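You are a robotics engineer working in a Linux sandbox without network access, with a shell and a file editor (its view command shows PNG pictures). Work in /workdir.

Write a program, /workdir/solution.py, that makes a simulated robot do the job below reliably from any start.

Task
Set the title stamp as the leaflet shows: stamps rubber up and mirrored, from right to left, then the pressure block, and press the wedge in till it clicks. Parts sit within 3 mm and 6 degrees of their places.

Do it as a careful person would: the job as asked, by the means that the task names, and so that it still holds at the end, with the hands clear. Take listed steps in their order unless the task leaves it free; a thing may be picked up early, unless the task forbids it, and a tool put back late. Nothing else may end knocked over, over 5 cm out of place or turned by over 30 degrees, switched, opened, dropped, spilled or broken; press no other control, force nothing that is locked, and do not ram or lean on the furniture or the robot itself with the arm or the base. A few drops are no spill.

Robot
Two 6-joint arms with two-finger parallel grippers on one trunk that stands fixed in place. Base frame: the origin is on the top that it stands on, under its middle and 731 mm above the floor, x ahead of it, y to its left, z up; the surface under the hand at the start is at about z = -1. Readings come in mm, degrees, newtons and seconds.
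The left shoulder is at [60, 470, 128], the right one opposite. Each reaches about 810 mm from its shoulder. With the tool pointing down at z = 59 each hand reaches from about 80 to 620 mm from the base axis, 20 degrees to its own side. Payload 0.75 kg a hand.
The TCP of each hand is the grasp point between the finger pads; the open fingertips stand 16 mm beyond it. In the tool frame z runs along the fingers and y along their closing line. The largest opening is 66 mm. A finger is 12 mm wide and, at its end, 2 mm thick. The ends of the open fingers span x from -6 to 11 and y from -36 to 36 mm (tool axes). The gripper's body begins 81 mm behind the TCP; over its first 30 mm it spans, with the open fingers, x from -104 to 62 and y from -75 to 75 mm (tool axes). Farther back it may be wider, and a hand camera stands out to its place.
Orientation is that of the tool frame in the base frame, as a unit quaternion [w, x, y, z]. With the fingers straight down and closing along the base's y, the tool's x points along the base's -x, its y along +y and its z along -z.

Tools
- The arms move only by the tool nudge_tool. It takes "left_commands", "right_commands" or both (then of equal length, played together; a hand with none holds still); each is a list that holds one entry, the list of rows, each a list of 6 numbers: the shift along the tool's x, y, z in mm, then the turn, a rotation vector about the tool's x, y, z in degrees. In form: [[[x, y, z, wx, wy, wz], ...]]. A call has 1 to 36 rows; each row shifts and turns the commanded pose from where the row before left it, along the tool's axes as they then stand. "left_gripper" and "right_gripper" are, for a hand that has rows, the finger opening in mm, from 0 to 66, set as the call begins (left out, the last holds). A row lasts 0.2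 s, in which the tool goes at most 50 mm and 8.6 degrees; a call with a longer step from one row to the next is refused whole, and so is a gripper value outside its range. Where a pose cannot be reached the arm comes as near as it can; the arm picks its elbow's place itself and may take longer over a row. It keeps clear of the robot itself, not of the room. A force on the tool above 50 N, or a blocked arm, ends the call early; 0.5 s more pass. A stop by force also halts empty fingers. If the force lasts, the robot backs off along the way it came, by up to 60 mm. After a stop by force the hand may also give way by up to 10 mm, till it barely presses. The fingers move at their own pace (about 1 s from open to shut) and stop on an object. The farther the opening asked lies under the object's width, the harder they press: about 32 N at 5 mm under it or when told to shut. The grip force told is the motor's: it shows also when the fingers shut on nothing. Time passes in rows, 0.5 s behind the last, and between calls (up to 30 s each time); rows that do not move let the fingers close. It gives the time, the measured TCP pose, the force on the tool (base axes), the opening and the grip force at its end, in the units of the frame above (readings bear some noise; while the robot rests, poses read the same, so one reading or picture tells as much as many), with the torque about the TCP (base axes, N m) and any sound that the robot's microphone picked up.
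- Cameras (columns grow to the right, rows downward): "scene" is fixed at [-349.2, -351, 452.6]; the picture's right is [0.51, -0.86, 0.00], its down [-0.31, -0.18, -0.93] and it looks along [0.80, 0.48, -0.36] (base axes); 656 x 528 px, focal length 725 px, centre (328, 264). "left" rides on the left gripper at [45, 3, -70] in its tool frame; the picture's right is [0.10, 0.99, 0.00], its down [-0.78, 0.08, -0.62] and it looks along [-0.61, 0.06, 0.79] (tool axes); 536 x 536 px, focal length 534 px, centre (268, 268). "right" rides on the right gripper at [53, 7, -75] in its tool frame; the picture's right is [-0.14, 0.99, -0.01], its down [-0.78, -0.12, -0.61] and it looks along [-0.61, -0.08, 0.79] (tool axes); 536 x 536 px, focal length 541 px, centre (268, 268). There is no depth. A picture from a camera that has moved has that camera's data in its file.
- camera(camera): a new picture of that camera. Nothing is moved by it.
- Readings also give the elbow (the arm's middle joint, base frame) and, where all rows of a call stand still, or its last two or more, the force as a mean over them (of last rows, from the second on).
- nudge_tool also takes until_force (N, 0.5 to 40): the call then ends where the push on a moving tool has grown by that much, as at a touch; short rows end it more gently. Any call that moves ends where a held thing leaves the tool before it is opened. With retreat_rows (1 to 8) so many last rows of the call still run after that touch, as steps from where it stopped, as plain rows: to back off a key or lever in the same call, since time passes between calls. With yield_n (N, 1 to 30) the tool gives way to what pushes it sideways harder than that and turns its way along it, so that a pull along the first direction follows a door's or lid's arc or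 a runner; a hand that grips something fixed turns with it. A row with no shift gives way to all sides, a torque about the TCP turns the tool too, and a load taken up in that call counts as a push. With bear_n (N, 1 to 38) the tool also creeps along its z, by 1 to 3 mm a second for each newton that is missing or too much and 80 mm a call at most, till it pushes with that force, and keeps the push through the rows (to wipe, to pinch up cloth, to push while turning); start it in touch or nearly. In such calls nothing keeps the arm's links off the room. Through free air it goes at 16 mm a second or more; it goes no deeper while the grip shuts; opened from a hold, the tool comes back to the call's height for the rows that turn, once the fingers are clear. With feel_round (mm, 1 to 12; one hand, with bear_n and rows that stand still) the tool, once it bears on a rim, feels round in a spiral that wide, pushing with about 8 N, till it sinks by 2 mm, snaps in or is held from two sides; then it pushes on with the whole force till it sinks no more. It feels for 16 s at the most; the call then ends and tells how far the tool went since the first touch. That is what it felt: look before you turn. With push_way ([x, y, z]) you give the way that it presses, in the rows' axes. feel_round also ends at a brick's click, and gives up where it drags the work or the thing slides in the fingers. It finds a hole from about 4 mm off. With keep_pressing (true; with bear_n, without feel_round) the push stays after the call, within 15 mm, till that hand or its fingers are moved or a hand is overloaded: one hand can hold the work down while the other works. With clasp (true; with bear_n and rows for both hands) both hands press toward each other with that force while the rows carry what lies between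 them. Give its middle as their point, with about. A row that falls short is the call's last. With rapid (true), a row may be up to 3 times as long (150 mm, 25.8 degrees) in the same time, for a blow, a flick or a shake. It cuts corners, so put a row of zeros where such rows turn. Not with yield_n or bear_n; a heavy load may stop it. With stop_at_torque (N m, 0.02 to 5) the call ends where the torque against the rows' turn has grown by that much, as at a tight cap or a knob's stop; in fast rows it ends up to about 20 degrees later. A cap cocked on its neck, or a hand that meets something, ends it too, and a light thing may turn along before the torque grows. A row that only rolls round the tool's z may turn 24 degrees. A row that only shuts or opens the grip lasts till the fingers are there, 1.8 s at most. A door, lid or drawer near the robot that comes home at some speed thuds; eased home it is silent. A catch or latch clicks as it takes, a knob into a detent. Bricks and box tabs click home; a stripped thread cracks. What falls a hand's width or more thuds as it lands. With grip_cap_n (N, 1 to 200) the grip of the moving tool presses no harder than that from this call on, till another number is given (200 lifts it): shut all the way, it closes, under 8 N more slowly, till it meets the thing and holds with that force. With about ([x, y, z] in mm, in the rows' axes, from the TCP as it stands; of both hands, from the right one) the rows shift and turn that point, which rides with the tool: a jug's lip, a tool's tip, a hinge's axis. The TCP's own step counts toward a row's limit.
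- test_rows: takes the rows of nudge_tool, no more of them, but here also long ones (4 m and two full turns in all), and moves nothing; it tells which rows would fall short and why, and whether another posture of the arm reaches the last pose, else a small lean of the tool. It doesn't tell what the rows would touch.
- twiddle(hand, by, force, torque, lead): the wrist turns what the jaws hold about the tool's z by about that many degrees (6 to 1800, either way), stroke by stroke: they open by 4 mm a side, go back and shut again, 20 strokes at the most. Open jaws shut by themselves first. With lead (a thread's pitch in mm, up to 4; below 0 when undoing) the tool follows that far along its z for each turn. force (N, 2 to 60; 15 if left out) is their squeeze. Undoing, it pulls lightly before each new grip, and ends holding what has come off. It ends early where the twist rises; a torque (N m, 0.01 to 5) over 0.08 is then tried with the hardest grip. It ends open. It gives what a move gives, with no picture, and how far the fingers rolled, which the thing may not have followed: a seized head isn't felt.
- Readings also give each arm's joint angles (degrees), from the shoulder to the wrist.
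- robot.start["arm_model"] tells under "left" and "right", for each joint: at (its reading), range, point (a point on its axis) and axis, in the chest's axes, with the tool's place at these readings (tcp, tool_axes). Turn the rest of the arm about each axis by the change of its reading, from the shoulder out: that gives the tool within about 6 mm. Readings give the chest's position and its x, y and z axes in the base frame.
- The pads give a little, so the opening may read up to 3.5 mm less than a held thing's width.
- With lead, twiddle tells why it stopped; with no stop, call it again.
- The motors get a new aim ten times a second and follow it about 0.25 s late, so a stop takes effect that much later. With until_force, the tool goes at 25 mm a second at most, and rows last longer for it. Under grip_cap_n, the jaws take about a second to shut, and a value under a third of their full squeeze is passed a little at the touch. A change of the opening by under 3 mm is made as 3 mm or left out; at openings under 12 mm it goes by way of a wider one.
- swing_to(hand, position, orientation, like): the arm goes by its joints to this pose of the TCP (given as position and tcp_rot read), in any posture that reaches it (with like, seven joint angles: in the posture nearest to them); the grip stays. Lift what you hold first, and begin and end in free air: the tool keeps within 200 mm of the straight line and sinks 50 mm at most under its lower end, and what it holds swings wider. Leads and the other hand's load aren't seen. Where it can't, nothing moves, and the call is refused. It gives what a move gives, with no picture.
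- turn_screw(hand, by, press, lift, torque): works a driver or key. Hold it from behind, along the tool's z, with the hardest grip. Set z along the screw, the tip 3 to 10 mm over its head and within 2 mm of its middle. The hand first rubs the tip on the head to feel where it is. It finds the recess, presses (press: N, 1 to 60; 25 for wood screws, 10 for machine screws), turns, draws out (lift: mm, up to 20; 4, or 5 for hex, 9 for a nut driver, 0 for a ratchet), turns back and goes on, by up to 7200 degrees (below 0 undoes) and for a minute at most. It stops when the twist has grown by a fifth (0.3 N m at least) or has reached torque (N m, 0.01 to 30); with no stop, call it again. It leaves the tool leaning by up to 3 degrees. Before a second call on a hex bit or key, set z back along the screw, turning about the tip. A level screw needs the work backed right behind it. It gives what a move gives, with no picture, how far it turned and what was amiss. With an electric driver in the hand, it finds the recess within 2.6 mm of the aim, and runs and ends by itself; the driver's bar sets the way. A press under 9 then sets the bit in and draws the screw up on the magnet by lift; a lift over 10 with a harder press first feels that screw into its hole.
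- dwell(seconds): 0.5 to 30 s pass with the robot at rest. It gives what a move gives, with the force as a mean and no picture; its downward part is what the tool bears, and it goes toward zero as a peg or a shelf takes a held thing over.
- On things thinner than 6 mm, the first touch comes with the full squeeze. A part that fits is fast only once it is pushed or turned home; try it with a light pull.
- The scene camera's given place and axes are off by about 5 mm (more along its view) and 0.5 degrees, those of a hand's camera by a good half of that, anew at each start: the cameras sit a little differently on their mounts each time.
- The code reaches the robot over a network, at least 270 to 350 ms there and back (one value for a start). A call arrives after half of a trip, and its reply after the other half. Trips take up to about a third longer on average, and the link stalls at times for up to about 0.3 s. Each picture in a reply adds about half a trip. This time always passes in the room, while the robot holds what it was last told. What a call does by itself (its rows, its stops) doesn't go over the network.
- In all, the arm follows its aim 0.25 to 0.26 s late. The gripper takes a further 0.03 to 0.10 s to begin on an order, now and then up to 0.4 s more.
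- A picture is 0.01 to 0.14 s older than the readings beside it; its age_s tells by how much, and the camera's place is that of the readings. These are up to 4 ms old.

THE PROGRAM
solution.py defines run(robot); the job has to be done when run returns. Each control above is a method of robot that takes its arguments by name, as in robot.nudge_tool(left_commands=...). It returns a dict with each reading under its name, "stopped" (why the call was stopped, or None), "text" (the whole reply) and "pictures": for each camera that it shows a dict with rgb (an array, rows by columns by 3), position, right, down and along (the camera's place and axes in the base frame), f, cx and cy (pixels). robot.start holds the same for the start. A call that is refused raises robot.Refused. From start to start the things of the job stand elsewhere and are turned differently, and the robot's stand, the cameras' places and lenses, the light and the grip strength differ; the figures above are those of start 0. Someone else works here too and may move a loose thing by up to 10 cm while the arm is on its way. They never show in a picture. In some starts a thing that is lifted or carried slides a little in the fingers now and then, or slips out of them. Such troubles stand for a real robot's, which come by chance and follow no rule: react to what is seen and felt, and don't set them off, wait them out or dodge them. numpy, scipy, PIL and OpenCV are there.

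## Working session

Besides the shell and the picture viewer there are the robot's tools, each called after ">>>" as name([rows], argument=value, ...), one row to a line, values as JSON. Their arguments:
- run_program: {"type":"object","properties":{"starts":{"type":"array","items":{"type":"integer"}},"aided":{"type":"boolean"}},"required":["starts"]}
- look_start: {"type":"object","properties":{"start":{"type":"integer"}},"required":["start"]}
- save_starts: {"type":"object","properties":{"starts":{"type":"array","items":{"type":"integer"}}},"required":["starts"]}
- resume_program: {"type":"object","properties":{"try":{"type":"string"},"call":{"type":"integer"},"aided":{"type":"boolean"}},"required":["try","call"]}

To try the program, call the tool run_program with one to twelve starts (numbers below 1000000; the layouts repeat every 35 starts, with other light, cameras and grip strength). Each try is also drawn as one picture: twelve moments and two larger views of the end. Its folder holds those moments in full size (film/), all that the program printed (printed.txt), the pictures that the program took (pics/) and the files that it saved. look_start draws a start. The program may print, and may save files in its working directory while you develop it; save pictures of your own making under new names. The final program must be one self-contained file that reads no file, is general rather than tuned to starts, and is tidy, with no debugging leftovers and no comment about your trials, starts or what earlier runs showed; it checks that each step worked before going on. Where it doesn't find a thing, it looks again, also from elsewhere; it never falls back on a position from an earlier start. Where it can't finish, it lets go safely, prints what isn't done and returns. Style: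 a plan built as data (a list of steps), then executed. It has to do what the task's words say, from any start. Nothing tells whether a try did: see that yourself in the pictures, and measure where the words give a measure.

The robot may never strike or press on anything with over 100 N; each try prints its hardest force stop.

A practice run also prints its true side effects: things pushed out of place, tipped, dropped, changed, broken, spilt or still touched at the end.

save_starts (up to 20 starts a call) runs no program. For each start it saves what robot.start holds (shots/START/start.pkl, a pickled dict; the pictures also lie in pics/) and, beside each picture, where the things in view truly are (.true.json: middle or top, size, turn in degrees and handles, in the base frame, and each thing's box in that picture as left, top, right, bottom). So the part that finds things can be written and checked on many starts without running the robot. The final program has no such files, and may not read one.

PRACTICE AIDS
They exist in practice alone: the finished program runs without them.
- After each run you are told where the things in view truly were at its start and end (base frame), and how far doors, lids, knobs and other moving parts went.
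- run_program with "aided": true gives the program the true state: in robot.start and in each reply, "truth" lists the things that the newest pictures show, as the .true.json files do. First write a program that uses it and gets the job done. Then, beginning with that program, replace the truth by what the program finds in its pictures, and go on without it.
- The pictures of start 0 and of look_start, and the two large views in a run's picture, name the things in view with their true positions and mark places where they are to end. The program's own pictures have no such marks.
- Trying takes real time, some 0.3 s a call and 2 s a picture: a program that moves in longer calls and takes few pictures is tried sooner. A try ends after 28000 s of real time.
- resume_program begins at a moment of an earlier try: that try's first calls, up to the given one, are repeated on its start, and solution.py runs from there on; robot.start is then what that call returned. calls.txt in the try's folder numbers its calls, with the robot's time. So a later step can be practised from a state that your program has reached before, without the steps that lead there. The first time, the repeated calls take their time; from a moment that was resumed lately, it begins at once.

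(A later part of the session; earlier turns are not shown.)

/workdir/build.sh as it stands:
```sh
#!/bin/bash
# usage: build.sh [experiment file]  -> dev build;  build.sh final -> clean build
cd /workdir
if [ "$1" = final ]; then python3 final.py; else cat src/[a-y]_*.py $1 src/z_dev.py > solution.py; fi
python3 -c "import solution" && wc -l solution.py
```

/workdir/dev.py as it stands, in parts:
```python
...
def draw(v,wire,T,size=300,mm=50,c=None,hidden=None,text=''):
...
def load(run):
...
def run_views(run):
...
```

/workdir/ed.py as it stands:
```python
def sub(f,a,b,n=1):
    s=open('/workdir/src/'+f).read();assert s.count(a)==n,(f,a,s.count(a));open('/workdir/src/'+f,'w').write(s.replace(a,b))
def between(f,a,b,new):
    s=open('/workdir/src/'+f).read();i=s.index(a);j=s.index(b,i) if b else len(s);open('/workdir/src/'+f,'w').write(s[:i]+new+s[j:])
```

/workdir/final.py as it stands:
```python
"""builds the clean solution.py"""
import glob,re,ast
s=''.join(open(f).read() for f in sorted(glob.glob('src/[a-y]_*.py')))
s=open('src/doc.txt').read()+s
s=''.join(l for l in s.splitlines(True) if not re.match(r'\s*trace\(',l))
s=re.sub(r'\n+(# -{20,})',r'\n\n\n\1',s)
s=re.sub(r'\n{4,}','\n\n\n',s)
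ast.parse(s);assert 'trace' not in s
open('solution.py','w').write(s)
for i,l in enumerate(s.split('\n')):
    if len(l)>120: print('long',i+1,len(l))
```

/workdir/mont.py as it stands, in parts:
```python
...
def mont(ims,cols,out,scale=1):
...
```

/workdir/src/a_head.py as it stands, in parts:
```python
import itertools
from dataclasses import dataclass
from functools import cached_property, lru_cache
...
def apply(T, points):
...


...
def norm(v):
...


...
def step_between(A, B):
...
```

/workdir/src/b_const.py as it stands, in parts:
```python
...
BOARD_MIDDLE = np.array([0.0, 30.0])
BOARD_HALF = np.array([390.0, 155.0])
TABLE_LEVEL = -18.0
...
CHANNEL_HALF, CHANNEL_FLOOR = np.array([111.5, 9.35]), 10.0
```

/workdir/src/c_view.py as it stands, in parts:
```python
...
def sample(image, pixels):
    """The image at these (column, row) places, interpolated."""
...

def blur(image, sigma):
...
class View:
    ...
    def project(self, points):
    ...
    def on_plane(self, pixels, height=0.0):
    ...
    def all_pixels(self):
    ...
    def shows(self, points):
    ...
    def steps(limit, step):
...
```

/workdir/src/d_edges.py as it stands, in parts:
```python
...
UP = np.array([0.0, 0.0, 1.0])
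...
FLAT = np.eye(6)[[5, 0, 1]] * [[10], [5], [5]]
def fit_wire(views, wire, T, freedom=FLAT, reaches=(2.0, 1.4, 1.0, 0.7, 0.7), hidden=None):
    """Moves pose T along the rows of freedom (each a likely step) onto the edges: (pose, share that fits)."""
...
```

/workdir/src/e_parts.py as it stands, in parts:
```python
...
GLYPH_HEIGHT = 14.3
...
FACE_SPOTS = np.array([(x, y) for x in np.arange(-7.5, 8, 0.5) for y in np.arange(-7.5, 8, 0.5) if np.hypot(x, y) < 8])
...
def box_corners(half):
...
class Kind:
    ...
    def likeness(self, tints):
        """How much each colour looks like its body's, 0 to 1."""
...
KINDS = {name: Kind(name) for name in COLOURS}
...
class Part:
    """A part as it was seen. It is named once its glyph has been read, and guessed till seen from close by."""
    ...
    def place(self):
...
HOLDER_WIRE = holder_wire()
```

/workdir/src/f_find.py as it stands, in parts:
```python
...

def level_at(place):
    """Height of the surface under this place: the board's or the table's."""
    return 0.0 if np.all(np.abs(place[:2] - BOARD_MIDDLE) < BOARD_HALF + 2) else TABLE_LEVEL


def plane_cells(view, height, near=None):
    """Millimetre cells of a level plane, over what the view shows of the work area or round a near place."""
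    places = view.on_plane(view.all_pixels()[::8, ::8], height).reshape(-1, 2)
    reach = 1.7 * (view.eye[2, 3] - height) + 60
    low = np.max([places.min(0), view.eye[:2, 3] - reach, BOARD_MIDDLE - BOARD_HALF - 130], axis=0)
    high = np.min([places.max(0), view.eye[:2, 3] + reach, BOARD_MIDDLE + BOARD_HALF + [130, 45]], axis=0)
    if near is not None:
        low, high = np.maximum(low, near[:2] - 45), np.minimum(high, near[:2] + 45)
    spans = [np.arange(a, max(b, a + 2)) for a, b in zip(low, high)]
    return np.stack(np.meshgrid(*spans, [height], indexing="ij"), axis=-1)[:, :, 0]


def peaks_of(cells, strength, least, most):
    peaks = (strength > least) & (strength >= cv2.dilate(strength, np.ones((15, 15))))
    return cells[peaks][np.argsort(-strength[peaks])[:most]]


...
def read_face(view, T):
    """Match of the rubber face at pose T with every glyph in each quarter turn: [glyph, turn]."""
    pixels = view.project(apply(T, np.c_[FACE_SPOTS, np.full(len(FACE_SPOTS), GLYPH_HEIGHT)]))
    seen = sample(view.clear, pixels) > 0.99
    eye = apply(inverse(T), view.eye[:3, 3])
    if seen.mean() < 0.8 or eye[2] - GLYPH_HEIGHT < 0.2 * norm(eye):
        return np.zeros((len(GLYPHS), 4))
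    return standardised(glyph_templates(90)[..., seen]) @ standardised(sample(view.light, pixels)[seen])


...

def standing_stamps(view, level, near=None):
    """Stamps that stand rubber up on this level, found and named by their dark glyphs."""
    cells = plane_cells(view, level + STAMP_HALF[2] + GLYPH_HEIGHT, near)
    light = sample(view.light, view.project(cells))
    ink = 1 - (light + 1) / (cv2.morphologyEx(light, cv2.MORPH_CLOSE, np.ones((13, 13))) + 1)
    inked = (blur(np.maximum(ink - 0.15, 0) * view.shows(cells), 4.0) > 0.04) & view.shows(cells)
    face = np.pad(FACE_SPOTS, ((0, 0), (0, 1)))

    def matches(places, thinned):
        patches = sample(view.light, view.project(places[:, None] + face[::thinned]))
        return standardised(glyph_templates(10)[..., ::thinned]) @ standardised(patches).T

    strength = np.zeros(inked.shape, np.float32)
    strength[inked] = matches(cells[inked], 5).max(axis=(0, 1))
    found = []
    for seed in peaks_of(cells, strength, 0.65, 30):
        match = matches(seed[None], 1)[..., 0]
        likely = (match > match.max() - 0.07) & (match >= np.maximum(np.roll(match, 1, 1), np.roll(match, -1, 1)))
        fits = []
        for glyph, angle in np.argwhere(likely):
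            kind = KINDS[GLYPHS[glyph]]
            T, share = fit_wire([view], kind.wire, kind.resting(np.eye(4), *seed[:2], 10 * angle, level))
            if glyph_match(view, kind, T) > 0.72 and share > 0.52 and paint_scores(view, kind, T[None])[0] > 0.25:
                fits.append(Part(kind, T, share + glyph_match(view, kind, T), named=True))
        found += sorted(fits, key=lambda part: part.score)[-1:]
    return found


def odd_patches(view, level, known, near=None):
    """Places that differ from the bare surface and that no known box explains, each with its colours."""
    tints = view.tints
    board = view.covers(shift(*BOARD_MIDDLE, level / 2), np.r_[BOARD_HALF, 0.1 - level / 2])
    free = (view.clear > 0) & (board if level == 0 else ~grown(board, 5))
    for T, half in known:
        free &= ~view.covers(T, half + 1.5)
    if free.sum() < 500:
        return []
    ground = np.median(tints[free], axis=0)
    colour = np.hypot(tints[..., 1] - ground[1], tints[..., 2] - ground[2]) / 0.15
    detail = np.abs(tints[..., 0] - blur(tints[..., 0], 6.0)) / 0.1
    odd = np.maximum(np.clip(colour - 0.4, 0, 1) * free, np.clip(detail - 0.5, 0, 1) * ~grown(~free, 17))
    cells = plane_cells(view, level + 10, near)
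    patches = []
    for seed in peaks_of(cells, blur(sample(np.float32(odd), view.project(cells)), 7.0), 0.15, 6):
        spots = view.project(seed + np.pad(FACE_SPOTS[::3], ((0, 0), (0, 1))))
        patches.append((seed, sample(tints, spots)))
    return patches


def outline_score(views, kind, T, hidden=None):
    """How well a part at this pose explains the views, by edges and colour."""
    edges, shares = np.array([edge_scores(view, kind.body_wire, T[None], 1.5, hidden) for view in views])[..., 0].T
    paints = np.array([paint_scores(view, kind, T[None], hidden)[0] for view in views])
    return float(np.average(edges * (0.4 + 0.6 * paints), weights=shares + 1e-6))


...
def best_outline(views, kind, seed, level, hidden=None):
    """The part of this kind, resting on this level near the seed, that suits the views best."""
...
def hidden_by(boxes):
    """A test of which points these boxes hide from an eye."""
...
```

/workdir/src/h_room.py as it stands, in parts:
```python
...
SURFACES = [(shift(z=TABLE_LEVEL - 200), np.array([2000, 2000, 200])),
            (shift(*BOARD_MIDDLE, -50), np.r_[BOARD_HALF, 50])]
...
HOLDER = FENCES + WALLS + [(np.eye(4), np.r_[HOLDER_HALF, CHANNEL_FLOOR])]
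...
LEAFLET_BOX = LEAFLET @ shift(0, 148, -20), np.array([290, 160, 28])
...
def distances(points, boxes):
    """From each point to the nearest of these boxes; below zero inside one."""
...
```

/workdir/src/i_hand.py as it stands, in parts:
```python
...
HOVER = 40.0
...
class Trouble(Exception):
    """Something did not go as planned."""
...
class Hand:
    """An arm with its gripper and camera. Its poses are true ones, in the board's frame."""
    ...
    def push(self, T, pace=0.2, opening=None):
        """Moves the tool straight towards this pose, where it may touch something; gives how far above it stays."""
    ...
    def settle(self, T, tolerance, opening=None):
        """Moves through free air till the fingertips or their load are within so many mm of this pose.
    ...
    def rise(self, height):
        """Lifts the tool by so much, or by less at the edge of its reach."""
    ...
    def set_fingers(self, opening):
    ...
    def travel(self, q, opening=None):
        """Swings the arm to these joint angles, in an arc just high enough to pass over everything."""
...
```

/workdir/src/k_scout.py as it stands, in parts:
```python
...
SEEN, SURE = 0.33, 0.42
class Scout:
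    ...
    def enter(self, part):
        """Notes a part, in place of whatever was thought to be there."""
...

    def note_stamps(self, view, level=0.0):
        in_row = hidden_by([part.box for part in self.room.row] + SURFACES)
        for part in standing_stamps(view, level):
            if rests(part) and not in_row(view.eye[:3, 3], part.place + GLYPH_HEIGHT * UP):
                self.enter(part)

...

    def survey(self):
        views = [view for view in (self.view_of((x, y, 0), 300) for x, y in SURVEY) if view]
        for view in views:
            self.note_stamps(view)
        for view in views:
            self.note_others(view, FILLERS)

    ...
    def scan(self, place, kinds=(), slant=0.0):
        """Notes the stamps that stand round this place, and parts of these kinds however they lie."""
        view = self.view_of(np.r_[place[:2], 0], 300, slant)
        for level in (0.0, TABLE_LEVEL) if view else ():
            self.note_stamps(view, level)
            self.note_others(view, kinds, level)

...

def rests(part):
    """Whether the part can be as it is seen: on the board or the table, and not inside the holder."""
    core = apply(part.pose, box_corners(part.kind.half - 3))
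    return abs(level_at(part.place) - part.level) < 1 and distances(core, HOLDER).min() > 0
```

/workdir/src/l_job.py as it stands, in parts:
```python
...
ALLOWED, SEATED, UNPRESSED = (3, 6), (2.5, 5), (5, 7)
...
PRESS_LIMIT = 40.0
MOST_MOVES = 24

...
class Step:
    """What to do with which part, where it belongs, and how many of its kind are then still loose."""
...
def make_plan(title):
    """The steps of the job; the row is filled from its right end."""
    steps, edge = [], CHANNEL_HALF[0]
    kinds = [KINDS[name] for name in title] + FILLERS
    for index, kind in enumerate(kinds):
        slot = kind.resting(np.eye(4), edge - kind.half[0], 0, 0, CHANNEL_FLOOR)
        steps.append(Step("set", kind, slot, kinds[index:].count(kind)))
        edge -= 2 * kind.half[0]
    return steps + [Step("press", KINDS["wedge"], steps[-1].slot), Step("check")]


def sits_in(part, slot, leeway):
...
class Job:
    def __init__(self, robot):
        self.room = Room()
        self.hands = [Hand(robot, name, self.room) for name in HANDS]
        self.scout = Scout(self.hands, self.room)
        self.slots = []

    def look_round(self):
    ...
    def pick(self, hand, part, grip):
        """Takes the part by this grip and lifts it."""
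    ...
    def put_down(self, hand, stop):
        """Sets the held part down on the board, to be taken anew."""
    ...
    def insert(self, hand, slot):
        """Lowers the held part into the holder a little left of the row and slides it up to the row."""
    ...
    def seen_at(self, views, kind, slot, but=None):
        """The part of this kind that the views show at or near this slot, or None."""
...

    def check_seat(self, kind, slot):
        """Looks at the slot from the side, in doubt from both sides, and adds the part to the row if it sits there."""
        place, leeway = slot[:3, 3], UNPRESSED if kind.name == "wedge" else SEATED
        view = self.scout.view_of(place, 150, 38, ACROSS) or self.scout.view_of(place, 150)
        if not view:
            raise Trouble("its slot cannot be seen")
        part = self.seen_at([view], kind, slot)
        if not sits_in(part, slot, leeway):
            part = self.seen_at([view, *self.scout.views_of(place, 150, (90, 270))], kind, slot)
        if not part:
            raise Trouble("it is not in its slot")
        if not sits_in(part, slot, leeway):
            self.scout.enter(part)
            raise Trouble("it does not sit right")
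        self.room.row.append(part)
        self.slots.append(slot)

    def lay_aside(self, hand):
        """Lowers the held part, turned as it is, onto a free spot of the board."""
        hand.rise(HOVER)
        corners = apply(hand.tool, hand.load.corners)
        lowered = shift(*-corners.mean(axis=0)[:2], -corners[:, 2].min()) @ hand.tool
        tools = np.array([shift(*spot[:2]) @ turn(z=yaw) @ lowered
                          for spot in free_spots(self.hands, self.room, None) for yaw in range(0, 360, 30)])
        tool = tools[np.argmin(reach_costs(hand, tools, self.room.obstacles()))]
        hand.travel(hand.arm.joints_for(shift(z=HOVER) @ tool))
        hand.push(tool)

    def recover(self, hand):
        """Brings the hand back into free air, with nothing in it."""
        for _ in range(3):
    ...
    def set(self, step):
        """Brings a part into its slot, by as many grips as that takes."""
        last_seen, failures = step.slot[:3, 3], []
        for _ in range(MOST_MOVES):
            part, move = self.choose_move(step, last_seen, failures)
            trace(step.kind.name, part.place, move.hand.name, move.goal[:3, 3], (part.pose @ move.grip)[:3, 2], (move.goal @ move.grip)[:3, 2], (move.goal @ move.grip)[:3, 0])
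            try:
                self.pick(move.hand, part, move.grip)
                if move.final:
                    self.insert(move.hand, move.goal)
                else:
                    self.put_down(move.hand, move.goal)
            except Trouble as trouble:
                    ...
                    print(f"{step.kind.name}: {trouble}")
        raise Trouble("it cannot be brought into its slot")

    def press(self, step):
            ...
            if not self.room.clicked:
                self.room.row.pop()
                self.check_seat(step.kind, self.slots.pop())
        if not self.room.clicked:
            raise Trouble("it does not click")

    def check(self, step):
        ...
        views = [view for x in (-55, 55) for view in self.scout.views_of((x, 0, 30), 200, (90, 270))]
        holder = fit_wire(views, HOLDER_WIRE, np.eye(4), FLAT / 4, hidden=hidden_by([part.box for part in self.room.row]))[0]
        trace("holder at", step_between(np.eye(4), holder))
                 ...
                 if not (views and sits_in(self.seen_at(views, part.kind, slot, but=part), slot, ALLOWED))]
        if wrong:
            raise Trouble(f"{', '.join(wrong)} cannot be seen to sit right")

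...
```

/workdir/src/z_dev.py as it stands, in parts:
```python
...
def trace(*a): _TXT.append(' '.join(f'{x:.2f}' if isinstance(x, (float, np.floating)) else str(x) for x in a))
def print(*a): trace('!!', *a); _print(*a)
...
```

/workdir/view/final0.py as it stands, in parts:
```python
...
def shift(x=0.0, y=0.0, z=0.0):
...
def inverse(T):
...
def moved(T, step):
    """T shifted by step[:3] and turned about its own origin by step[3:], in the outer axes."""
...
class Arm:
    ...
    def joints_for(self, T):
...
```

```bash
cd /workdir && sed -n 1,110p src/c_view.py; ls exp
```

```text
# ------------------------------------------------------------------ pictures


def sample(image, pixels):
    """The image at these (column, row) places, interpolated."""
    flat = np.ascontiguousarray(pixels, np.float32).reshape(-1, 2)
    padded = np.pad(flat, ((0, 1024 - len(flat) % 1024), (0, 0))).reshape(-1, 1024, 2)
    values = cv2.remap(image, padded, None, cv2.INTER_LINEAR, borderMode=cv2.BORDER_CONSTANT)
    return values.reshape(-1, *image.shape[2:])[:len(flat)].reshape(*pixels.shape[:-1], *image.shape[2:])


def blur(image, sigma):
    return cv2.GaussianBlur(image, (0, 0), sigma)


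def grown(mask, size):
    return cv2.dilate(mask.astype(np.uint8), np.ones((size, size), np.uint8)) > 0


def camera_pose(picture):
    axes = np.array([picture["right"], picture["down"], picture["along"]]).T
    return pose(Rotation.from_matrix(axes).as_matrix(), picture["position"])


class View:
    """A picture with its camera's pose (eye) in the board's frame."""

    def __init__(self, picture, eye):
        self.rgb = picture["rgb"].astype(np.float32)
        self.light = self.rgb.mean(axis=2)
        self.focal = picture["f"]
        self.centre = np.array([picture["cx"], picture["cy"]]) - 0.5
        self.eye = eye
        self.clear = np.pad(np.ones(np.array(self.rgb.shape[:2]) - 6, np.float32), 3)
        self.grey = np.median(self.rgb.reshape(-1, 3), axis=0)
        self.on_grid = False

    def project(self, points):
        local = (np.asarray(points, float) - self.eye[:3, 3]) @ self.eye[:3, :3]
        return self.centre + self.focal * local[..., :2] / np.maximum(local[..., 2:], 1.0)

    def rays(self, pixels):
        flat = (pixels - self.centre) / self.focal
        return np.concatenate([flat, np.ones_like(flat[..., :1])], axis=-1)

    def on_plane(self, pixels, height=0.0):
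        return meet_plane(self.eye, self.rays(pixels), height)

    def all_pixels(self):
        return np.stack(np.meshgrid(np.arange(self.rgb.shape[1]), np.arange(self.rgb.shape[0])), axis=-1)

    def shows(self, points):
        return sample(self.clear, self.project(points)) > 0.99

    def hide(self, points, margin):
        """Leaves out the pixels within the outline of these points and so many more round it."""
        outline = cv2.convexHull(np.int32(np.clip(self.project(points), -9000, 9000)))
        cv2.fillConvexPoly(self.clear, outline, 0)
        cv2.polylines(self.clear, [outline], True, 0, 2 * margin)

    def covers(self, T, half):
        """Mask of the pixels that look at this box."""
        height, width = self.clear.shape
        far = apply(self.eye, 2000 * self.rays(self.all_pixels()[::2, ::2]))
        return cv2.resize(np.uint8(behind_box(self.eye[:3, 3], far, T, half)), (width, height)) > 0

    @cached_property
    def tints(self):
        return self.tint(blur(self.rgb, 1.2))

    def tint(self, colours):
        """Log colour against the board's grey: lightness, red - green, yellow - blue."""
        logs = np.log((colours + 4.0) / (self.grey + 4.0))
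        return logs @ np.array([[1 / 3, 1, 0.5], [1 / 3, -1, 0.5], [1 / 3, 0, -1]], np.float32)


def behind_box(eye, points, T, half):
    """Whether the box stands between the eye and each point."""
    start = apply(inverse(T), eye)
    way = apply(inverse(T), points) - start + 1e-9
    first, second = (-half - start) / way, (half - start) / way
    enter, leave = np.minimum(first, second).max(axis=-1), np.maximum(first, second).min(axis=-1)
    return (enter < leave) & (leave > 0) & (enter < 1)


def meet_plane(eye, rays, height=0.0):
    way = rays @ eye[:3, :3].T
    return eye[:2, 3] + way[..., :2] * (height - eye[2, 3]) / np.minimum(way[..., 2:], -1e-3)


# ------------------------------------------------------------------ the camera's pose, from the board's grid


def bare_board(view, margin):
    """Mask of the board's free surface; also sets the view's reference grey."""
    places = view.on_plane(view.all_pixels())
    inside = np.all(np.abs(places - BOARD_MIDDLE) < BOARD_HALF - margin, axis=-1) & (view.clear > 0)
    if inside.sum() < 3000:
        return None
    smooth = blur(view.rgb, 2.0)
    some = smooth[inside][::23]
    view.grey = np.median(some, axis=0)
    tints = view.tint(some)
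    warmth = tints[:, 1] + tints[:, 2]
    view.grey = np.median(some[np.abs(warmth - np.percentile(warmth, 25)) < 0.06], axis=0)
    tints = view.tint(smooth)
    return inside & (np.hypot(tints[..., 1], tints[..., 2]) < 0.09) & (np.abs(tints[..., 0]) < 0.6)


def grid_marks(view, margin):
_resume.py
e1.py
e2.py
e3.py
kin0.py
press1.py
r1.py
r2.py
r3.py
r4.py
```

```bash
cd /workdir && grep -n "near" src/f_find.py src/k_scout.py | head -30; cat > e1.py <<'E'
from ed import *
between('f_find.py','def level_at','def peaks_of','''def level_at(place):
    """Height of the surface under this place: the channel's floor, the board or the table."""
    if np.all(np.abs(place[:2]) < CHANNEL_HALF):
        return CHANNEL_FLOOR
    return 0.0 if np.all(np.abs(place[:2] - BOARD_MIDDLE) < BOARD_HALF + 2) else TABLE_LEVEL


def plane_cells(view, height):
    """Millimetre cells of a level plane, over what the view shows of the work area."""
    places = view.on_plane(view.all_pixels()[::8, ::8], height).reshape(-1, 2)
    reach = 1.7 * (view.eye[2, 3] - height) + 60
    low = np.max([places.min(0), view.eye[:2, 3] - reach, BOARD_MIDDLE - BOARD_HALF - 130], axis=0)
    high = np.min([places.max(0), view.eye[:2, 3] + reach, BOARD_MIDDLE + BOARD_HALF + [130, 45]], axis=0)
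    spans = [np.arange(a, max(b, a + 2)) for a, b in zip(low, high)]
    return np.stack(np.meshgrid(*spans, [height], indexing="ij"), axis=-1)[:, :, 0]


''')
sub('f_find.py','def standing_stamps(view, level, near=None):','def standing_stamps(view, level):')
sub('f_find.py','GLYPH_HEIGHT, near)','GLYPH_HEIGHT)')
sub('f_find.py','''def odd_patches(view, level, known, near=None):
    """Places that differ from the bare surface and that no known box explains, each with its colours."""
''','''def odd_places(view, level, known):
    """Places that differ from the bare surface and that no known box explains; in the channel, all free ones."""
    if level == CHANNEL_FLOOR:
        places = np.array([(x, 0, level + 15) for x in range(-102, 103, 12)])
        return places[(distances(places, known) > 3) & view.shows(places)]
''')
between('f_find.py','    cells = plane_cells(view, level + 10, near)','def outline_score','''    cells = plane_cells(view, level + 10)
    return peaks_of(cells, blur(sample(np.float32(odd), view.project(cells)), 7.0), 0.15, 6)


''')
between('k_scout.py','    def note_stamps','    def survey','''    def rests(self, part):
        """Whether the part can be as it is seen: on a surface, and not inside the holder or the row."""
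        core = apply(part.pose, box_corners(part.kind.half - 3))
        solids = HOLDER + [other.box for other in self.room.row]
        return abs(level_at(part.place) - part.level) < 1 and distances(core, solids).min() > 0

    def note_stamps(self, view, level=0.0):
        in_row = hidden_by([part.box for part in self.room.row] + SURFACES)
        for part in standing_stamps(view, level):
            if self.rests(part) and not in_row(view.eye[:3, 3], part.place + GLYPH_HEIGHT * UP):
                self.enter(part)

    def note_others(self, view, kinds, level=0.0):
        """Notes parts of these kinds, however they lie, wherever the view shows something unexplained."""
        known = HOLDER + [LEAFLET_BOX] + [part.box for part in self.room.row + self.room.loose if part.named]
        for seed in odd_places(view, level, known):
            tints = sample(view.tints, view.project(seed + np.pad(FACE_SPOTS[::3], ((0, 0), (0, 1)))))
            fits = [best_outline([view], kind, seed, level) for kind in kinds if kind.likeness(tints).mean() > 0.2]
            for part in fits:
                rivals = [other.score for other in self.room.loose if norm(other.place - part.place) < 20]
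                if part.score > max(rivals + [SEEN]) and view.shows(part.corners).all() and self.rests(part):
                    trace("noted", part.kind.name, part.place, part.score)
                    part.guessed = True
                    self.enter(part)

''')
between('k_scout.py','''

def rests(part):''',None,'')
sub('k_scout.py','for level in (0.0, TABLE_LEVEL) if','for level in (CHANNEL_FLOOR, 0.0, TABLE_LEVEL) if')
sub('a_head.py','import dataclass','import dataclass, replace')
sub('l_job.py','MOST_MOVES = 24','MOST_MOVES = 60')
sub('l_job.py','''        self.slots = []
''','''        self.done = []
        self.moves = iter(range(MOST_MOVES))
''')
sub('l_job.py','''    def check_seat(self, kind, slot):
        """Looks at the slot from the side, in doubt from both sides, and adds the part to the row if it sits there."""
''','''    def check_seat(self, step):
        """Looks at the slot from the side, in doubt from both sides, and adds the part to the row if it sits there."""
        kind, slot = step.kind, step.slot
''')
sub('l_job.py','''        self.slots.append(slot)
''','''        self.done.append(step)

    def review(self):
        """Looks again at the row's last part, and sets it anew if it has been pushed out of place."""
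        step = self.done.pop()
        self.room.row.pop()
        try:
            self.check_seat(step)
        except Trouble as trouble:
            print(f"{step.kind.name}: {trouble}")
            self.set(step)
''')
sub('l_job.py','''        hand.push(tool)

''','''        hand.push(tool)
        self.scout.enter(Part(hand.load.kind, tool @ hand.load.pose, guessed=True))

''')
between('l_job.py','''            try:
                self.pick(move.hand''','''        raise Trouble("it cannot be brought''','''            try:
                last_seen = part.place
                self.pick(move.hand, part, move.grip)
                last_seen = move.goal[:3, 3]
                if move.final:
                    self.insert(move.hand, move.goal)
                    return self.check_seat(replace(step, slot=move.goal))
                self.put_down(move.hand, move.goal)
            except Trouble as trouble:
                print(f"{step.kind.name}: {trouble}")
                failures.append(move)
                self.recover(move.hand)
                if self.done and level_at(last_seen) == CHANNEL_FLOOR:
                    self.review()
''')
sub('l_job.py','for _ in range(MOST_MOVES):','for _ in self.moves:')
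sub('l_job.py','''                self.room.row.pop()
                self.check_seat(step.kind, self.slots.pop())
''','''                self.review()
''')
between('l_job.py','        holder = fit_wire(views, HOLDER_WIRE','        if wrong:','''        by_row = hidden_by([part.box for part in self.room.row])
        slots = fit_wire(views, HOLDER_WIRE, np.eye(4), FLAT / 4, hidden=by_row)[0] @ [done.slot for done in self.done]
        trace("holder at", step_between(self.done[6].slot, slots[6]))
        wrong = [part.kind.name for part, slot in zip(self.room.row, slots)
                 if not (views and sits_in(self.seen_at(views, part.kind, slot, but=part), slot, ALLOWED))]
''')
sub('l_job.py','Step("press", KINDS["wedge"], steps[-1].slot)','Step("press", KINDS["wedge"])')
E
python3 e1.py; ./build.sh; python3 -c "import solution"
```

```text
src/f_find.py:9:def plane_cells(view, height, near=None):
src/f_find.py:10:    """Millimetre cells of a level plane, over what the view shows of the work area or round a near place."""
src/f_find.py:15:    if near is not None:
src/f_find.py:16:        low, high = np.maximum(low, near[:2] - 45), np.minimum(high, near[:2] + 45)
src/f_find.py:56:def standing_stamps(view, level, near=None):
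src/f_find.py:58:    cells = plane_cells(view, level + STAMP_HALF[2] + GLYPH_HEIGHT, near)
src/f_find.py:84:def odd_patches(view, level, known, near=None):
src/f_find.py:97:    cells = plane_cells(view, level + 10, near)
src/f_find.py:118:    """The part of this kind, resting on this level near the seed, that suits the views best."""
src/k_scout.py:93:    def find(self, kind, count, near):
src/k_scout.py:95:        places = [near] + sorted(SURVEY + SURROUNDINGS, key=lambda place: norm(place - near[:2]))
1761 solution.py
```

```bash
cd /workdir && cat build.sh; cat > exp/faults.py <<'E'
_ins = Job.insert
_hit = set()
def _insert(self, hand, slot):
    k = len(self.room.row); name = hand.load.kind.name
    grip = inverse(hand.load.pose)
    def drop(T):
        hand.travel(hand.arm.joints_for(shift(z=HOVER) @ T @ grip)); hand.settle(T @ grip, 2)
        hand.set_fingers(hand.gap + 14); hand.rise(45); hand.set_fingers(0); print('FAULT', name)
    if k not in _hit:
        _hit.add(k)
        try:
            if k == 0: drop(shift(-70, 0, 14) @ slot)
            if k == 2:
                s = 1 if (slot @ grip)[0, 2] > 0 else -1
                drop(moved(shift(-60, 0, 9) @ slot, np.r_[0, 0, 0, 0, s * 42, 0]))
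            if k == 4: drop(shift(-5, 6, 40) @ slot)
            if k == 7: drop(shift(-3, 0, 38) @ slot)
        except Trouble as t: print('fault failed', t)
        if k == 11:
            push = Hand.push
            def p2(h, T, *a):
                if h.load and (T @ h.load.pose)[0, 3] > slot[0, 3] + 2: T = shift(x=-10.5) @ T; print('FAULT block')
                return push(h, T, *a)
            Hand.push = p2
            try: _ins(self, hand, slot)
            finally: Hand.push = push
            cs = Job.check_seat
            def c2(s, step): Job.check_seat = cs; s.room.row.append(Part(step.kind, step.slot)); s.done.append(step)
            Job.check_seat = c2
            return
    return _ins(self, hand, slot)
Job.insert = _insert
E
./build.sh exp/faults.py
```

```text
#!/bin/bash
# usage: build.sh [experiment file]  -> dev build;  build.sh final -> clean build
cd /workdir
if [ "$1" = final ]; then python3 final.py; else cat src/[a-y]_*.py $1 src/z_dev.py > solution.py; fi
python3 -c "import solution" && wc -l solution.py
1793 solution.py
```

>>> run_program(starts=[3,8], aided=true)

```text
start 3: the program ran to its end; ended at 3701 s after 1620 calls; force stops 0; side effects: none; picture: runs/027_start3/film.png
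truly, at the start (base frame, mm): letter stamp middle [300.0, 221.0, 24.0], turned 139.0 degrees; letter stamp middle [222.0, -253.0, 24.0], turned 50.0 degrees; letter stamp middle [178.0, 143.0, 24.0], turned -173.0 degrees; letter stamp middle [355.0, -316.0, 24.0], turned 163.0 degrees; letter stamp middle [274.0, 296.0, 24.0], turned -91.0 degrees; heart stamp middle [188.0, -110.0, 24.0], turned 36.0 degrees; letter stamp middle [332.0, 139.0, 24.0], turned 61.0 degrees; letter stamp middle [272.0, -307.0, 24.0], turned 177.0 degrees; star stamp middle [438.0, 42.0, 24.0], turned -35.0 degrees; letter stamp middle [294.0, -180.0, 24.0], turned -176.0 degrees; letter stamp middle [158.0, 215.0, 24.0], turned 104.0 degrees; pressure block middle [375.0, -8.0, 23.0], turned 151.0 degrees; locking wedge middle [422.0, -59.0, 15.0], turned 163.0 degrees; spare peg middle [344.0, -245.0, 24.0], turned -98.0 degrees; stamp holder middle [278.0, -10.0, 21.0], turned -85.0 degrees; setting board middle [308.0, -7.0, 5.0], turned -85.0 degrees
truly, at the end (base frame, mm): letter stamp middle [288.0, -112.0, 34.0], turned -85.0 degrees; letter stamp middle [286.0, -94.0, 34.0], turned 95.0 degrees; letter stamp middle [285.0, -76.0, 34.0], turned -85.0 degrees; letter stamp middle [283.0, -58.0, 34.0], turned -85.0 degrees; letter stamp middle [221.0, -44.0, 24.0], turned -145.0 degrees; heart stamp middle [188.0, -110.0, 24.0], turned 36.0 degrees; letter stamp middle [333.0, 139.0, 24.0], turned 61.0 degrees; letter stamp middle [272.0, -306.0, 24.0], turned 177.0 degrees; star stamp middle [438.0, 42.0, 24.0], turned -35.0 degrees; letter stamp middle [282.0, -40.0, 34.0], turned -85.0 degrees; letter stamp middle [158.0, 215.0, 24.0], turned 104.0 degrees; pressure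 block middle [375.0, -8.0, 23.0], turned 151.0 degrees; locking wedge middle [422.0, -59.0, 15.0], turned 163.0 degrees; spare peg middle [228.0, 287.0, 24.0], turned -93.0 degrees; spare peg middle [344.0, -245.0, 24.0], turned -98.0 degrees; pink baby t-shirt middle [357.0, -551.0, 14.0], its own corners (two of the hem, then the upper outer ends) [[406.0, -574.0, -7.0], [349.0, -609.0, -7.0], [311.0, -584.0, -7.0], [429.0, -477.0, -7.0]], the middle of its top edge [328.0, -561.0, 22.0], 28% lying open
has left the fingers
M: it is no longer where it was
M: the left hand is held up on its way down
fault failed the left arm stopped: out of reach
T: the right hand is held up on its way down
T: the right hand is held up on its way down
T: the right hand is held up on its way down
T: it does not go into the holder
T: the right hand is held up on its way down
FAULT H
H: it has left the fingers
H: the right hand is held up on its way down
H: the right hand is held up on its way down
H: the right hand is held up on its way down
H: it does not go into the holder
H: the right hand is held up on its way down
H: the right hand is held up on its way down
H: the right hand is held up on its way down
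H: it does not go into the holder
H: the left hand is held up on its way down
H: the left hand is held up on its way down
H: the left hand is held up on its way down
H: it does not go into the holder
H: the right hand is held up on its way down
H: the right hand is held up on its way down
H: the right hand is held up on its way down
H: it does not go into the holder
H: the right hand is held up on its way down
H: the right hand is held up on its way down
H: the right hand is held up on its way down
H: it does not go into the holder
H: the left hand is held up on its way down
H: the left hand is held up on its way down
H: the left hand is held up on its way down
H: it does not go into the holder
H: the left hand is held up on its way down
H: the left hand is held up on its way down
H: the left hand is held up on its way down
H: it does not go into the holder
H: the right hand is held up on its way down
H: the right hand is held up on its way down
H: the right hand is held up on its way down
H: it does not go into the holder
H: the right hand is held up on its way down
H: the right hand is held up on its way down
H: the right hand is held up on its way down
H: it does not go into the holder
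H: the left hand is held up on its way down
H: the left hand is held up on its way down
H: the left hand is held up on its way down
H: it does not go into the holder
H: the left hand is held up on its way down
H: the left hand is held up on its way down
H: the left hand is held up on its way down
H: it does not go into the holder
The title stamp is not finished: cannot set the H: it cannot be brought into its slot. Not done: set the H, set the heart, set the O, set the F, set the star, set the M, set the E, set the block, set the wedge, press the wedge, check the row.
cpu 427 calls 1620

start 8: the program ran to its end; ended at 1193 s after 437 calls; force stops 0; side effects: none; picture: runs/027_start8/film.png
truly, at the start (base frame, mm): letter stamp middle [363.0, 341.0, 30.0], turned 172.0 degrees; letter stamp middle [234.0, -156.0, 30.0], turned -17.0 degrees; letter stamp middle [230.0, 282.0, 30.0], turned 33.0 degrees; letter stamp middle [300.0, -168.0, 30.0], turned 14.0 degrees; letter stamp middle [422.0, 414.0, 30.0], turned 143.0 degrees; heart stamp middle [171.0, -18.0, 30.0], turned -167.0 degrees; letter stamp middle [363.0, 286.0, 30.0], turned -139.0 degrees; letter stamp middle [184.0, -204.0, 30.0], turned -98.0 degrees; star stamp middle [408.0, 243.0, 30.0], turned -66.0 degrees; letter stamp middle [351.0, -24.0, 30.0], turned -168.0 degrees; letter stamp middle [297.0, 390.0, 30.0], turned -147.0 degrees; pressure block middle [461.0, 113.0, 28.0], turned -92.0 degrees; locking wedge middle [400.0, 56.0, 20.0], turned -143.0 degrees; spare peg middle [311.0, -121.0, 30.0], turned -111.0 degrees; stamp holder middle [300.0, 123.0, 26.0], turned -98.0 degrees; spare peg middle [318.0, 424.0, 30.0], turned -106.0 degrees
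truly, at the end (base frame, mm): letter stamp middle [363.0, 341.0, 30.0], turned 172.0 degrees; letter stamp middle [288.0, 39.0, 40.0], turned 82.0 degrees; letter stamp middle [300.0, 121.0, 39.0], turned 172.0 degrees; letter stamp middle [300.0, -168.0, 30.0], turned 14.0 degrees; letter stamp middle [422.0, 414.0, 30.0], turned 143.0 degrees; heart stamp middle [171.0, -18.0, 30.0], turned -167.0 degrees; letter stamp middle [363.0, 286.0, 30.0], turned -139.0 degrees; letter stamp middle [184.0, -204.0, 30.0], turned -98.0 degrees; star stamp middle [408.0, 243.0, 30.0], turned -66.0 degrees; letter stamp middle [286.0, 21.0, 40.0], turned -98.0 degrees; letter stamp middle [297.0, 390.0, 30.0], turned -147.0 degrees; pressure block middle [461.0, 113.0, 28.0], turned -92.0 degrees; locking wedge middle [400.0, 56.0, 20.0], turned -143.0 degrees; spare peg middle [318.0, 424.0, 30.0], turned -106.0 degrees; pink baby t-shirt middle [255.0, -422.0, 19.0], its own corners (two of the hem, then the upper outer ends) [[298.0, -455.0, -1.0], [234.0, -477.0, -1.0], [203.0, -444.0, -2.0], [342.0, -367.0, -2.0]], the middle of its top edge [225.0, -425.0, 27.0], 28% lying open; stamp holder middle [300.0, 123.0, 26.0], turned -98.0 degrees
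fault failed a place is beyond the right arm's reach
M: it sits askew in the fingers
FAULT N
N: it has left the fingers
The title stamp is not finished: cannot set the N: it is nowhere to be seen. Not done: set the N, set the T, set the H, set the heart, set the O, set the F, set the star, set the M, set the E, set the block, set the wedge, press the wedge, check the row.
cpu 207 calls 437
```

```bash
cd /workdir; grep -v "^SNAP" runs/027_start3/trace.txt | cut -c1-170 | sed -n 10,75p; echo ======; grep -v "^SNAP" runs/027_start8/trace.txt | cut -c1-170 | sed -n '/FAULT N/,$p' | head -30
```

```text
noted block [ 6.61 96.47 13.  ] 0.56
noted wedge [ 64.92 146.92  16.  ] 0.68
[('heart', 92.0, -98.0), ('O', 238.0, -77.0), ('T', 312.0, 50.0), ('F', 295.0, -31.0), ('A', 240.0, 45.0), ('M', 171.0, 1.0), ('N', -161.0, -87.0), ('E', -234.0, -101.0),
M [171.15   1.46  14.75] right [102.5    0.    24.75] [ 0.  0. -1.] [-0.  0. -1.] [ 1. -0. -0.]
    refit [49] M [-0.05  0.21  0.    0.    0.   -0.13] 0.98 of 0.98 0.98 0.98 0.98 0.98 0.70 0.98 seen 1.00 paint 0.85 glyph 0.90
    refit [51] M [-0.    0.02  0.    0.    0.   -0.23] 0.95 of 0.95 0.65 0.95 0.95 0.95 0.95 0.95 seen 1.00 paint 0.87 glyph 0.84
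    refit [55] M [-0.08  0.13  0.   -0.06 -0.23  0.01] 0.91 of 0.92 0.48 0.61 0.63 0.75 0.49 0.91 seen 0.77 paint 0.88 glyph 0.79
!! FAULT M
!! M: it has left the fingers
noted M [30.11  1.67 24.75] 0.50
inspected M [30.49  4.24 24.75] [0. 0. 1.] 0.28
noted M [30.5   1.72 24.75] 0.54
noted M [31.69  1.52 24.75] 0.56
inspected M [29.76  3.93 24.75] [0. 0. 1.] 0.25
M [31.31  2.85 24.75] right [102.5    0.    24.75] [ 0. -0. -1.] [ 0.  0. -1.] [-1.  0. -0.]
    refit [91] M [3.79 1.36 0.   0.   0.   3.51] 0.56 of 0.33 0.19 0.30 0.56 0.56 0.47 0.29 seen 0.83 paint 0.79 glyph 0.86
    refit [93] M [ 0.07  0.35  0.    0.    0.   -0.31] 0.44 of 0.39 0.29 0.41 0.45 0.42 0.41 0.44 seen 0.92 paint 0.82 glyph 0.89
!! M: it is no longer where it was
noted M [32.13 -1.86 24.75] 0.47
inspected M [34.34  2.06 24.75] [0. 0. 1.] 0.25
noted M [34.33  1.68 24.75] 0.53
inspected M [33.69  3.97 24.75] [0. 0. 1.] 0.28
noted M [31.8   2.96 24.75] 0.38
inspected M [29.99  2.74 24.75] [0. 0. 1.] 0.24
noted M [30.13  1.88 24.75] 0.53
inspected M [30.72  4.4  24.75] [0. 0. 1.] 0.29
noted M [28.61  1.17 24.75] 0.49
noted M [28.59  1.13 24.75] 0.49
inspected M [28.71  3.1  24.75] [0. 0. 1.] 0.27
noted M [42.17 -1.77 19.  ] 0.37
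inspected M [30.6   3.73 24.75] [0. 0. 1.] 0.28
noted M [26.31  1.97 24.75] 0.51
inspected M [31.    4.27 24.75] [0. 0. 1.] 0.27
noted M [484.52 107.75  -9.  ] 0.40
inspected M [484.04 106.33  -9.  ] [0.64 0.77 0.  ] 0.15
M [-228.18   40.99   14.75] left [102.5    0.    24.75] [-0.19 -0.18 -0.97] [ 0.26 -0.   -0.97] [ 0.97 -0.    0.26]
    refit [270] M [ 0.03 -0.08  0.    0.    0.    0.11] 0.89 of 0.89 0.82 0.89 0.89 0.89 0.89 0.89 seen 1.00 paint 0.50 glyph 0.95
    refit [276] M [ 0.14 -0.14  0.    0.    0.    0.64] 0.89 of 0.89 0.86 0.89 0.89 0.89 0.56 0.88 seen 1.00 paint 0.50 glyph 0.93
    refit [281] M [ 0.07 -0.14  0.1   0.04  0.12  0.02] 0.92 of 0.94 0.62 0.53 0.56 0.94 0.56 0.92 seen 0.65 paint 0.51 glyph 0.84
    refit [283] M [ 0.02 -0.09  0.06  0.04  0.21  0.01] 0.94 of 0.96 0.95 0.53 0.96 0.95 0.59 0.94 seen 0.65 paint 0.49 glyph 0.82
!! M: the left hand is held up on its way down
    refit [286] M [ 0.02 -0.04  0.04  0.02  0.12  0.  ] 0.96 of 0.97 0.95 0.59 0.97 0.85 0.66 0.96 seen 0.65 paint 0.49 glyph 0.86
    refit [292] M [-0.01 -0.03  0.02  0.03  0.01  0.  ] 0.96 of 0.97 0.94 0.96 0.97 0.96 0.69 0.96 seen 0.65 paint 0.48 glyph 0.83
  rim [-0.77  0.69 15.82 -0.13 -0.14 -0.14]
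  in [-1.04  0.97  1.75 -0.06 -0.38 -0.03] [-1.1, 2.6, 1.3]
  slid [ 0.29  1.59  0.51 -0.42  0.28  0.33] [-5.8, 12.6, 0.1]
    refit [304] M [ 0.48  0.84  0.24  0.48 -0.72  0.43] 0.88 of 0.86 0.84 0.88 0.88 0.39 0.43 0.64 seen 0.74 paint 0.84 glyph 0.92
O [238.   -76.59  14.75] right [84.5   0.   24.75] [-0.  0. -1.] [-0.  0. -1.] [ 1. -0. -0.]
    refit [306] O [ 0.04 -0.14  0.    0.    0.   -1.43] 0.94 of 0.94 0.94 0.94 0.94 0.94 0.94 0.93 seen 1.00 paint 0.81 glyph 0.93
    refit [308] O [0.02 0.01 0.   0.   0.   0.03] 0.94 of 0.94 0.37 0.94 0.94 0.94 0.94 0.94 seen 1.00 paint 0.84 glyph 0.91
    refit [314] O [-0.12  0.2  -0.01 -0.12 -0.3   0.08] 0.95 of 0.96 0.55 0.96 0.96 0.73 0.48 0.95 seen 0.78 paint 0.82 glyph 0.86
    refit [316] O [ 0.12  0.14  1.28 -0.1   0.3   0.13] 0.94 of 0.94 0.45 0.94 0.94 0.68 0.63 0.83 seen 0.74 paint 0.84 glyph 0.75
    refit [320] O [ 0.    0.01 -0.01 -0.02  0.    0.02] 0.93 of 0.93 0.61 0.61 0.61 0.68 0.60 0.93 seen 0.74 paint 0.88 glyph 0.76
  rim [-0.13 -0.24 16.83 -0.02  0.21 -0.07]
  in [-0.66  0.4   2.41 -0.09  0.12 -0.36] [0.9, 1.3, 2.7]
  slid [0.54 0.18 1.78 0.19 0.35 0.11] [3.3, 7.9, 0.2]
    refit [330] O [ 0.65 -0.08  1.18  0.44  0.53 -0.19] 0.83 of 0.74 0.69 0.73 0.73 0.83 0.59 0.59 seen 0.63 paint 0.71 glyph 0.90
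N [-160.84  -86.41   14.75] left [66.5   0.   24.75] [ 0.   -0.13 -0.99] [ 0.13 -0.   -0.99] [ 0.99 -0.    0.13]
    refit [333] N [-0.03 -0.05  0.    0.    0.    0.28] 0.97 of 0.97 0.97 0.97 0.97 0.97 0.97 0.97 seen 1.00 paint 0.53 glyph 0.94
    refit [335] N [-0.14 -0.02  0.    0.    0.    0.23] 0.98 of 0.98 0.98 0.98 0.98 0.98 0.98 0.98 seen 1.00 paint 0.57 glyph 0.92
    refit [339] N [-0.01 -0.16  0.06  0.04 -0.13 -0.04] 0.94 of 0.95 0.64 0.95 0.95 0.95 0.46 0.94 seen 0.87 paint 0.39 glyph 0.74
CALL 340 ['left hand out of reach, approached as far as the arm can: row 14 (row 14: joint 5 at its end (1 is at the shoulder); short by 9.0 mm and 2.0 degrees)']
!! fault failed the left arm stopped: out of reach
    refit [342] N [ 0.01 -0.11  0.05  0.04  0.1  -0.03] 0.97 of 0.97 0.58 0.59 0.97 0.97 0.57 0.97 seen 0.87 paint 0.55 glyph 0.75
    refit [350] N [ 0.17 -0.03  0.05  0.03  0.81 -0.01] 0.98 of 0.98 0.59 0.98 0.98 0.98 0.68 0.98 seen 0.87 paint 0.65 glyph 0.77
  rim [-0.45  1.47 16.63  0.07  0.06 -0.15]
======
!! FAULT N
!! N: it has left the fingers
    refit [205] O [ 0.11 -0.01 -0.48  0.3   0.59  0.06] 0.89 of 0.89 0.46 0.89 0.89 0.89 0.72 0.83 seen 0.83 paint 0.87 glyph 0.91
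noted N [10.1  -0.09 24.75] 0.44
inspected N [ 3.82 -0.12 24.75] [ 0. -0. -1.] 0.33
noted N [ 2.69 -1.9  19.  ] 0.62
noted N [ 4.22 -1.85 19.  ] 0.64
noted N [ 52.08 108.68   9.  ] 0.68
inspected N [ 3.91  2.75 19.  ] [-1.    0.05  0.  ] 0.32
inspected N [ 49.69 104.62   9.  ] [-0.64  0.77  0.  ] 0.30
noted N [ 5.42 -2.04 24.75] 0.48
inspected N [ 3.55  3.01 19.  ] [-1.    0.02  0.  ] 0.32
noted N [ 52.49 107.88   9.  ] 0.62
inspected N [ 49.98 105.51   9.  ] [-0.61  0.79  0.  ] 0.30
noted N [ 5.31 -1.66 19.  ] 0.58
noted N [ 7.7  -1.72 19.  ] 0.60
noted N [ 49.69 107.     9.  ] 0.54
inspected N [ 4.04  0.01 24.75] [ 0. -0. -1.] 0.31
inspected N [ 49.52 104.91   9.  ] [-0.62  0.78  0.  ] 0.30
noted N [ 54.73 109.38   9.  ] 0.46
inspected N [ 49.87 105.     9.  ] [-0.74  0.67  0.  ] 0.28
noted N [ 48.03 111.79   9.  ] 0.55
inspected N [ 49.72 105.34   9.  ] [-0.65  0.76  0.  ] 0.30
noted N [ 7.22  0.29 24.75] 0.49
inspected N [ 5.89  2.94 19.  ] [ 1.   -0.03  0.  ] 0.31
noted N [ 7.67  0.12 24.75] 0.44
inspected N [ 3.99 -0.17 24.75] [ 0. -0. -1.] 0.33
noted N [ 0.59 -2.3  19.  ] 0.63
noted N [ 0.73 -2.24 19.  ] 0.64
noted N [ 54.61 105.95   9.  ] 0.64
```

```bash
cd /workdir && cat > t32.py <<'E'
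from dev import *
ims=[]
for run,lo,hi,c in (('runs/027_start3',60,94,(32,2,25)),('runs/027_start8',205,235,(4,0,20))):
    k=0
    for v in run_views(run):
        if lo<v.n<hi and k<8 and v.shows(np.array([c],float)).all():
            t=min(v.things,key=lambda t:norm(apply(inverse(v.B),t['centre'])-c) if 'letter' in t['name'] else 999)
            ims.append(draw(v,None,np.eye(4),330,80,c=c,text=f"{v.n} {apply(inverse(v.B),t['centre']).round()} {t['tilt']}"));k+=1
        if v.n>hi: break
mont(ims,4,'view/a.png',1)
E
python3 t32.py
```

```text
(no output)
```

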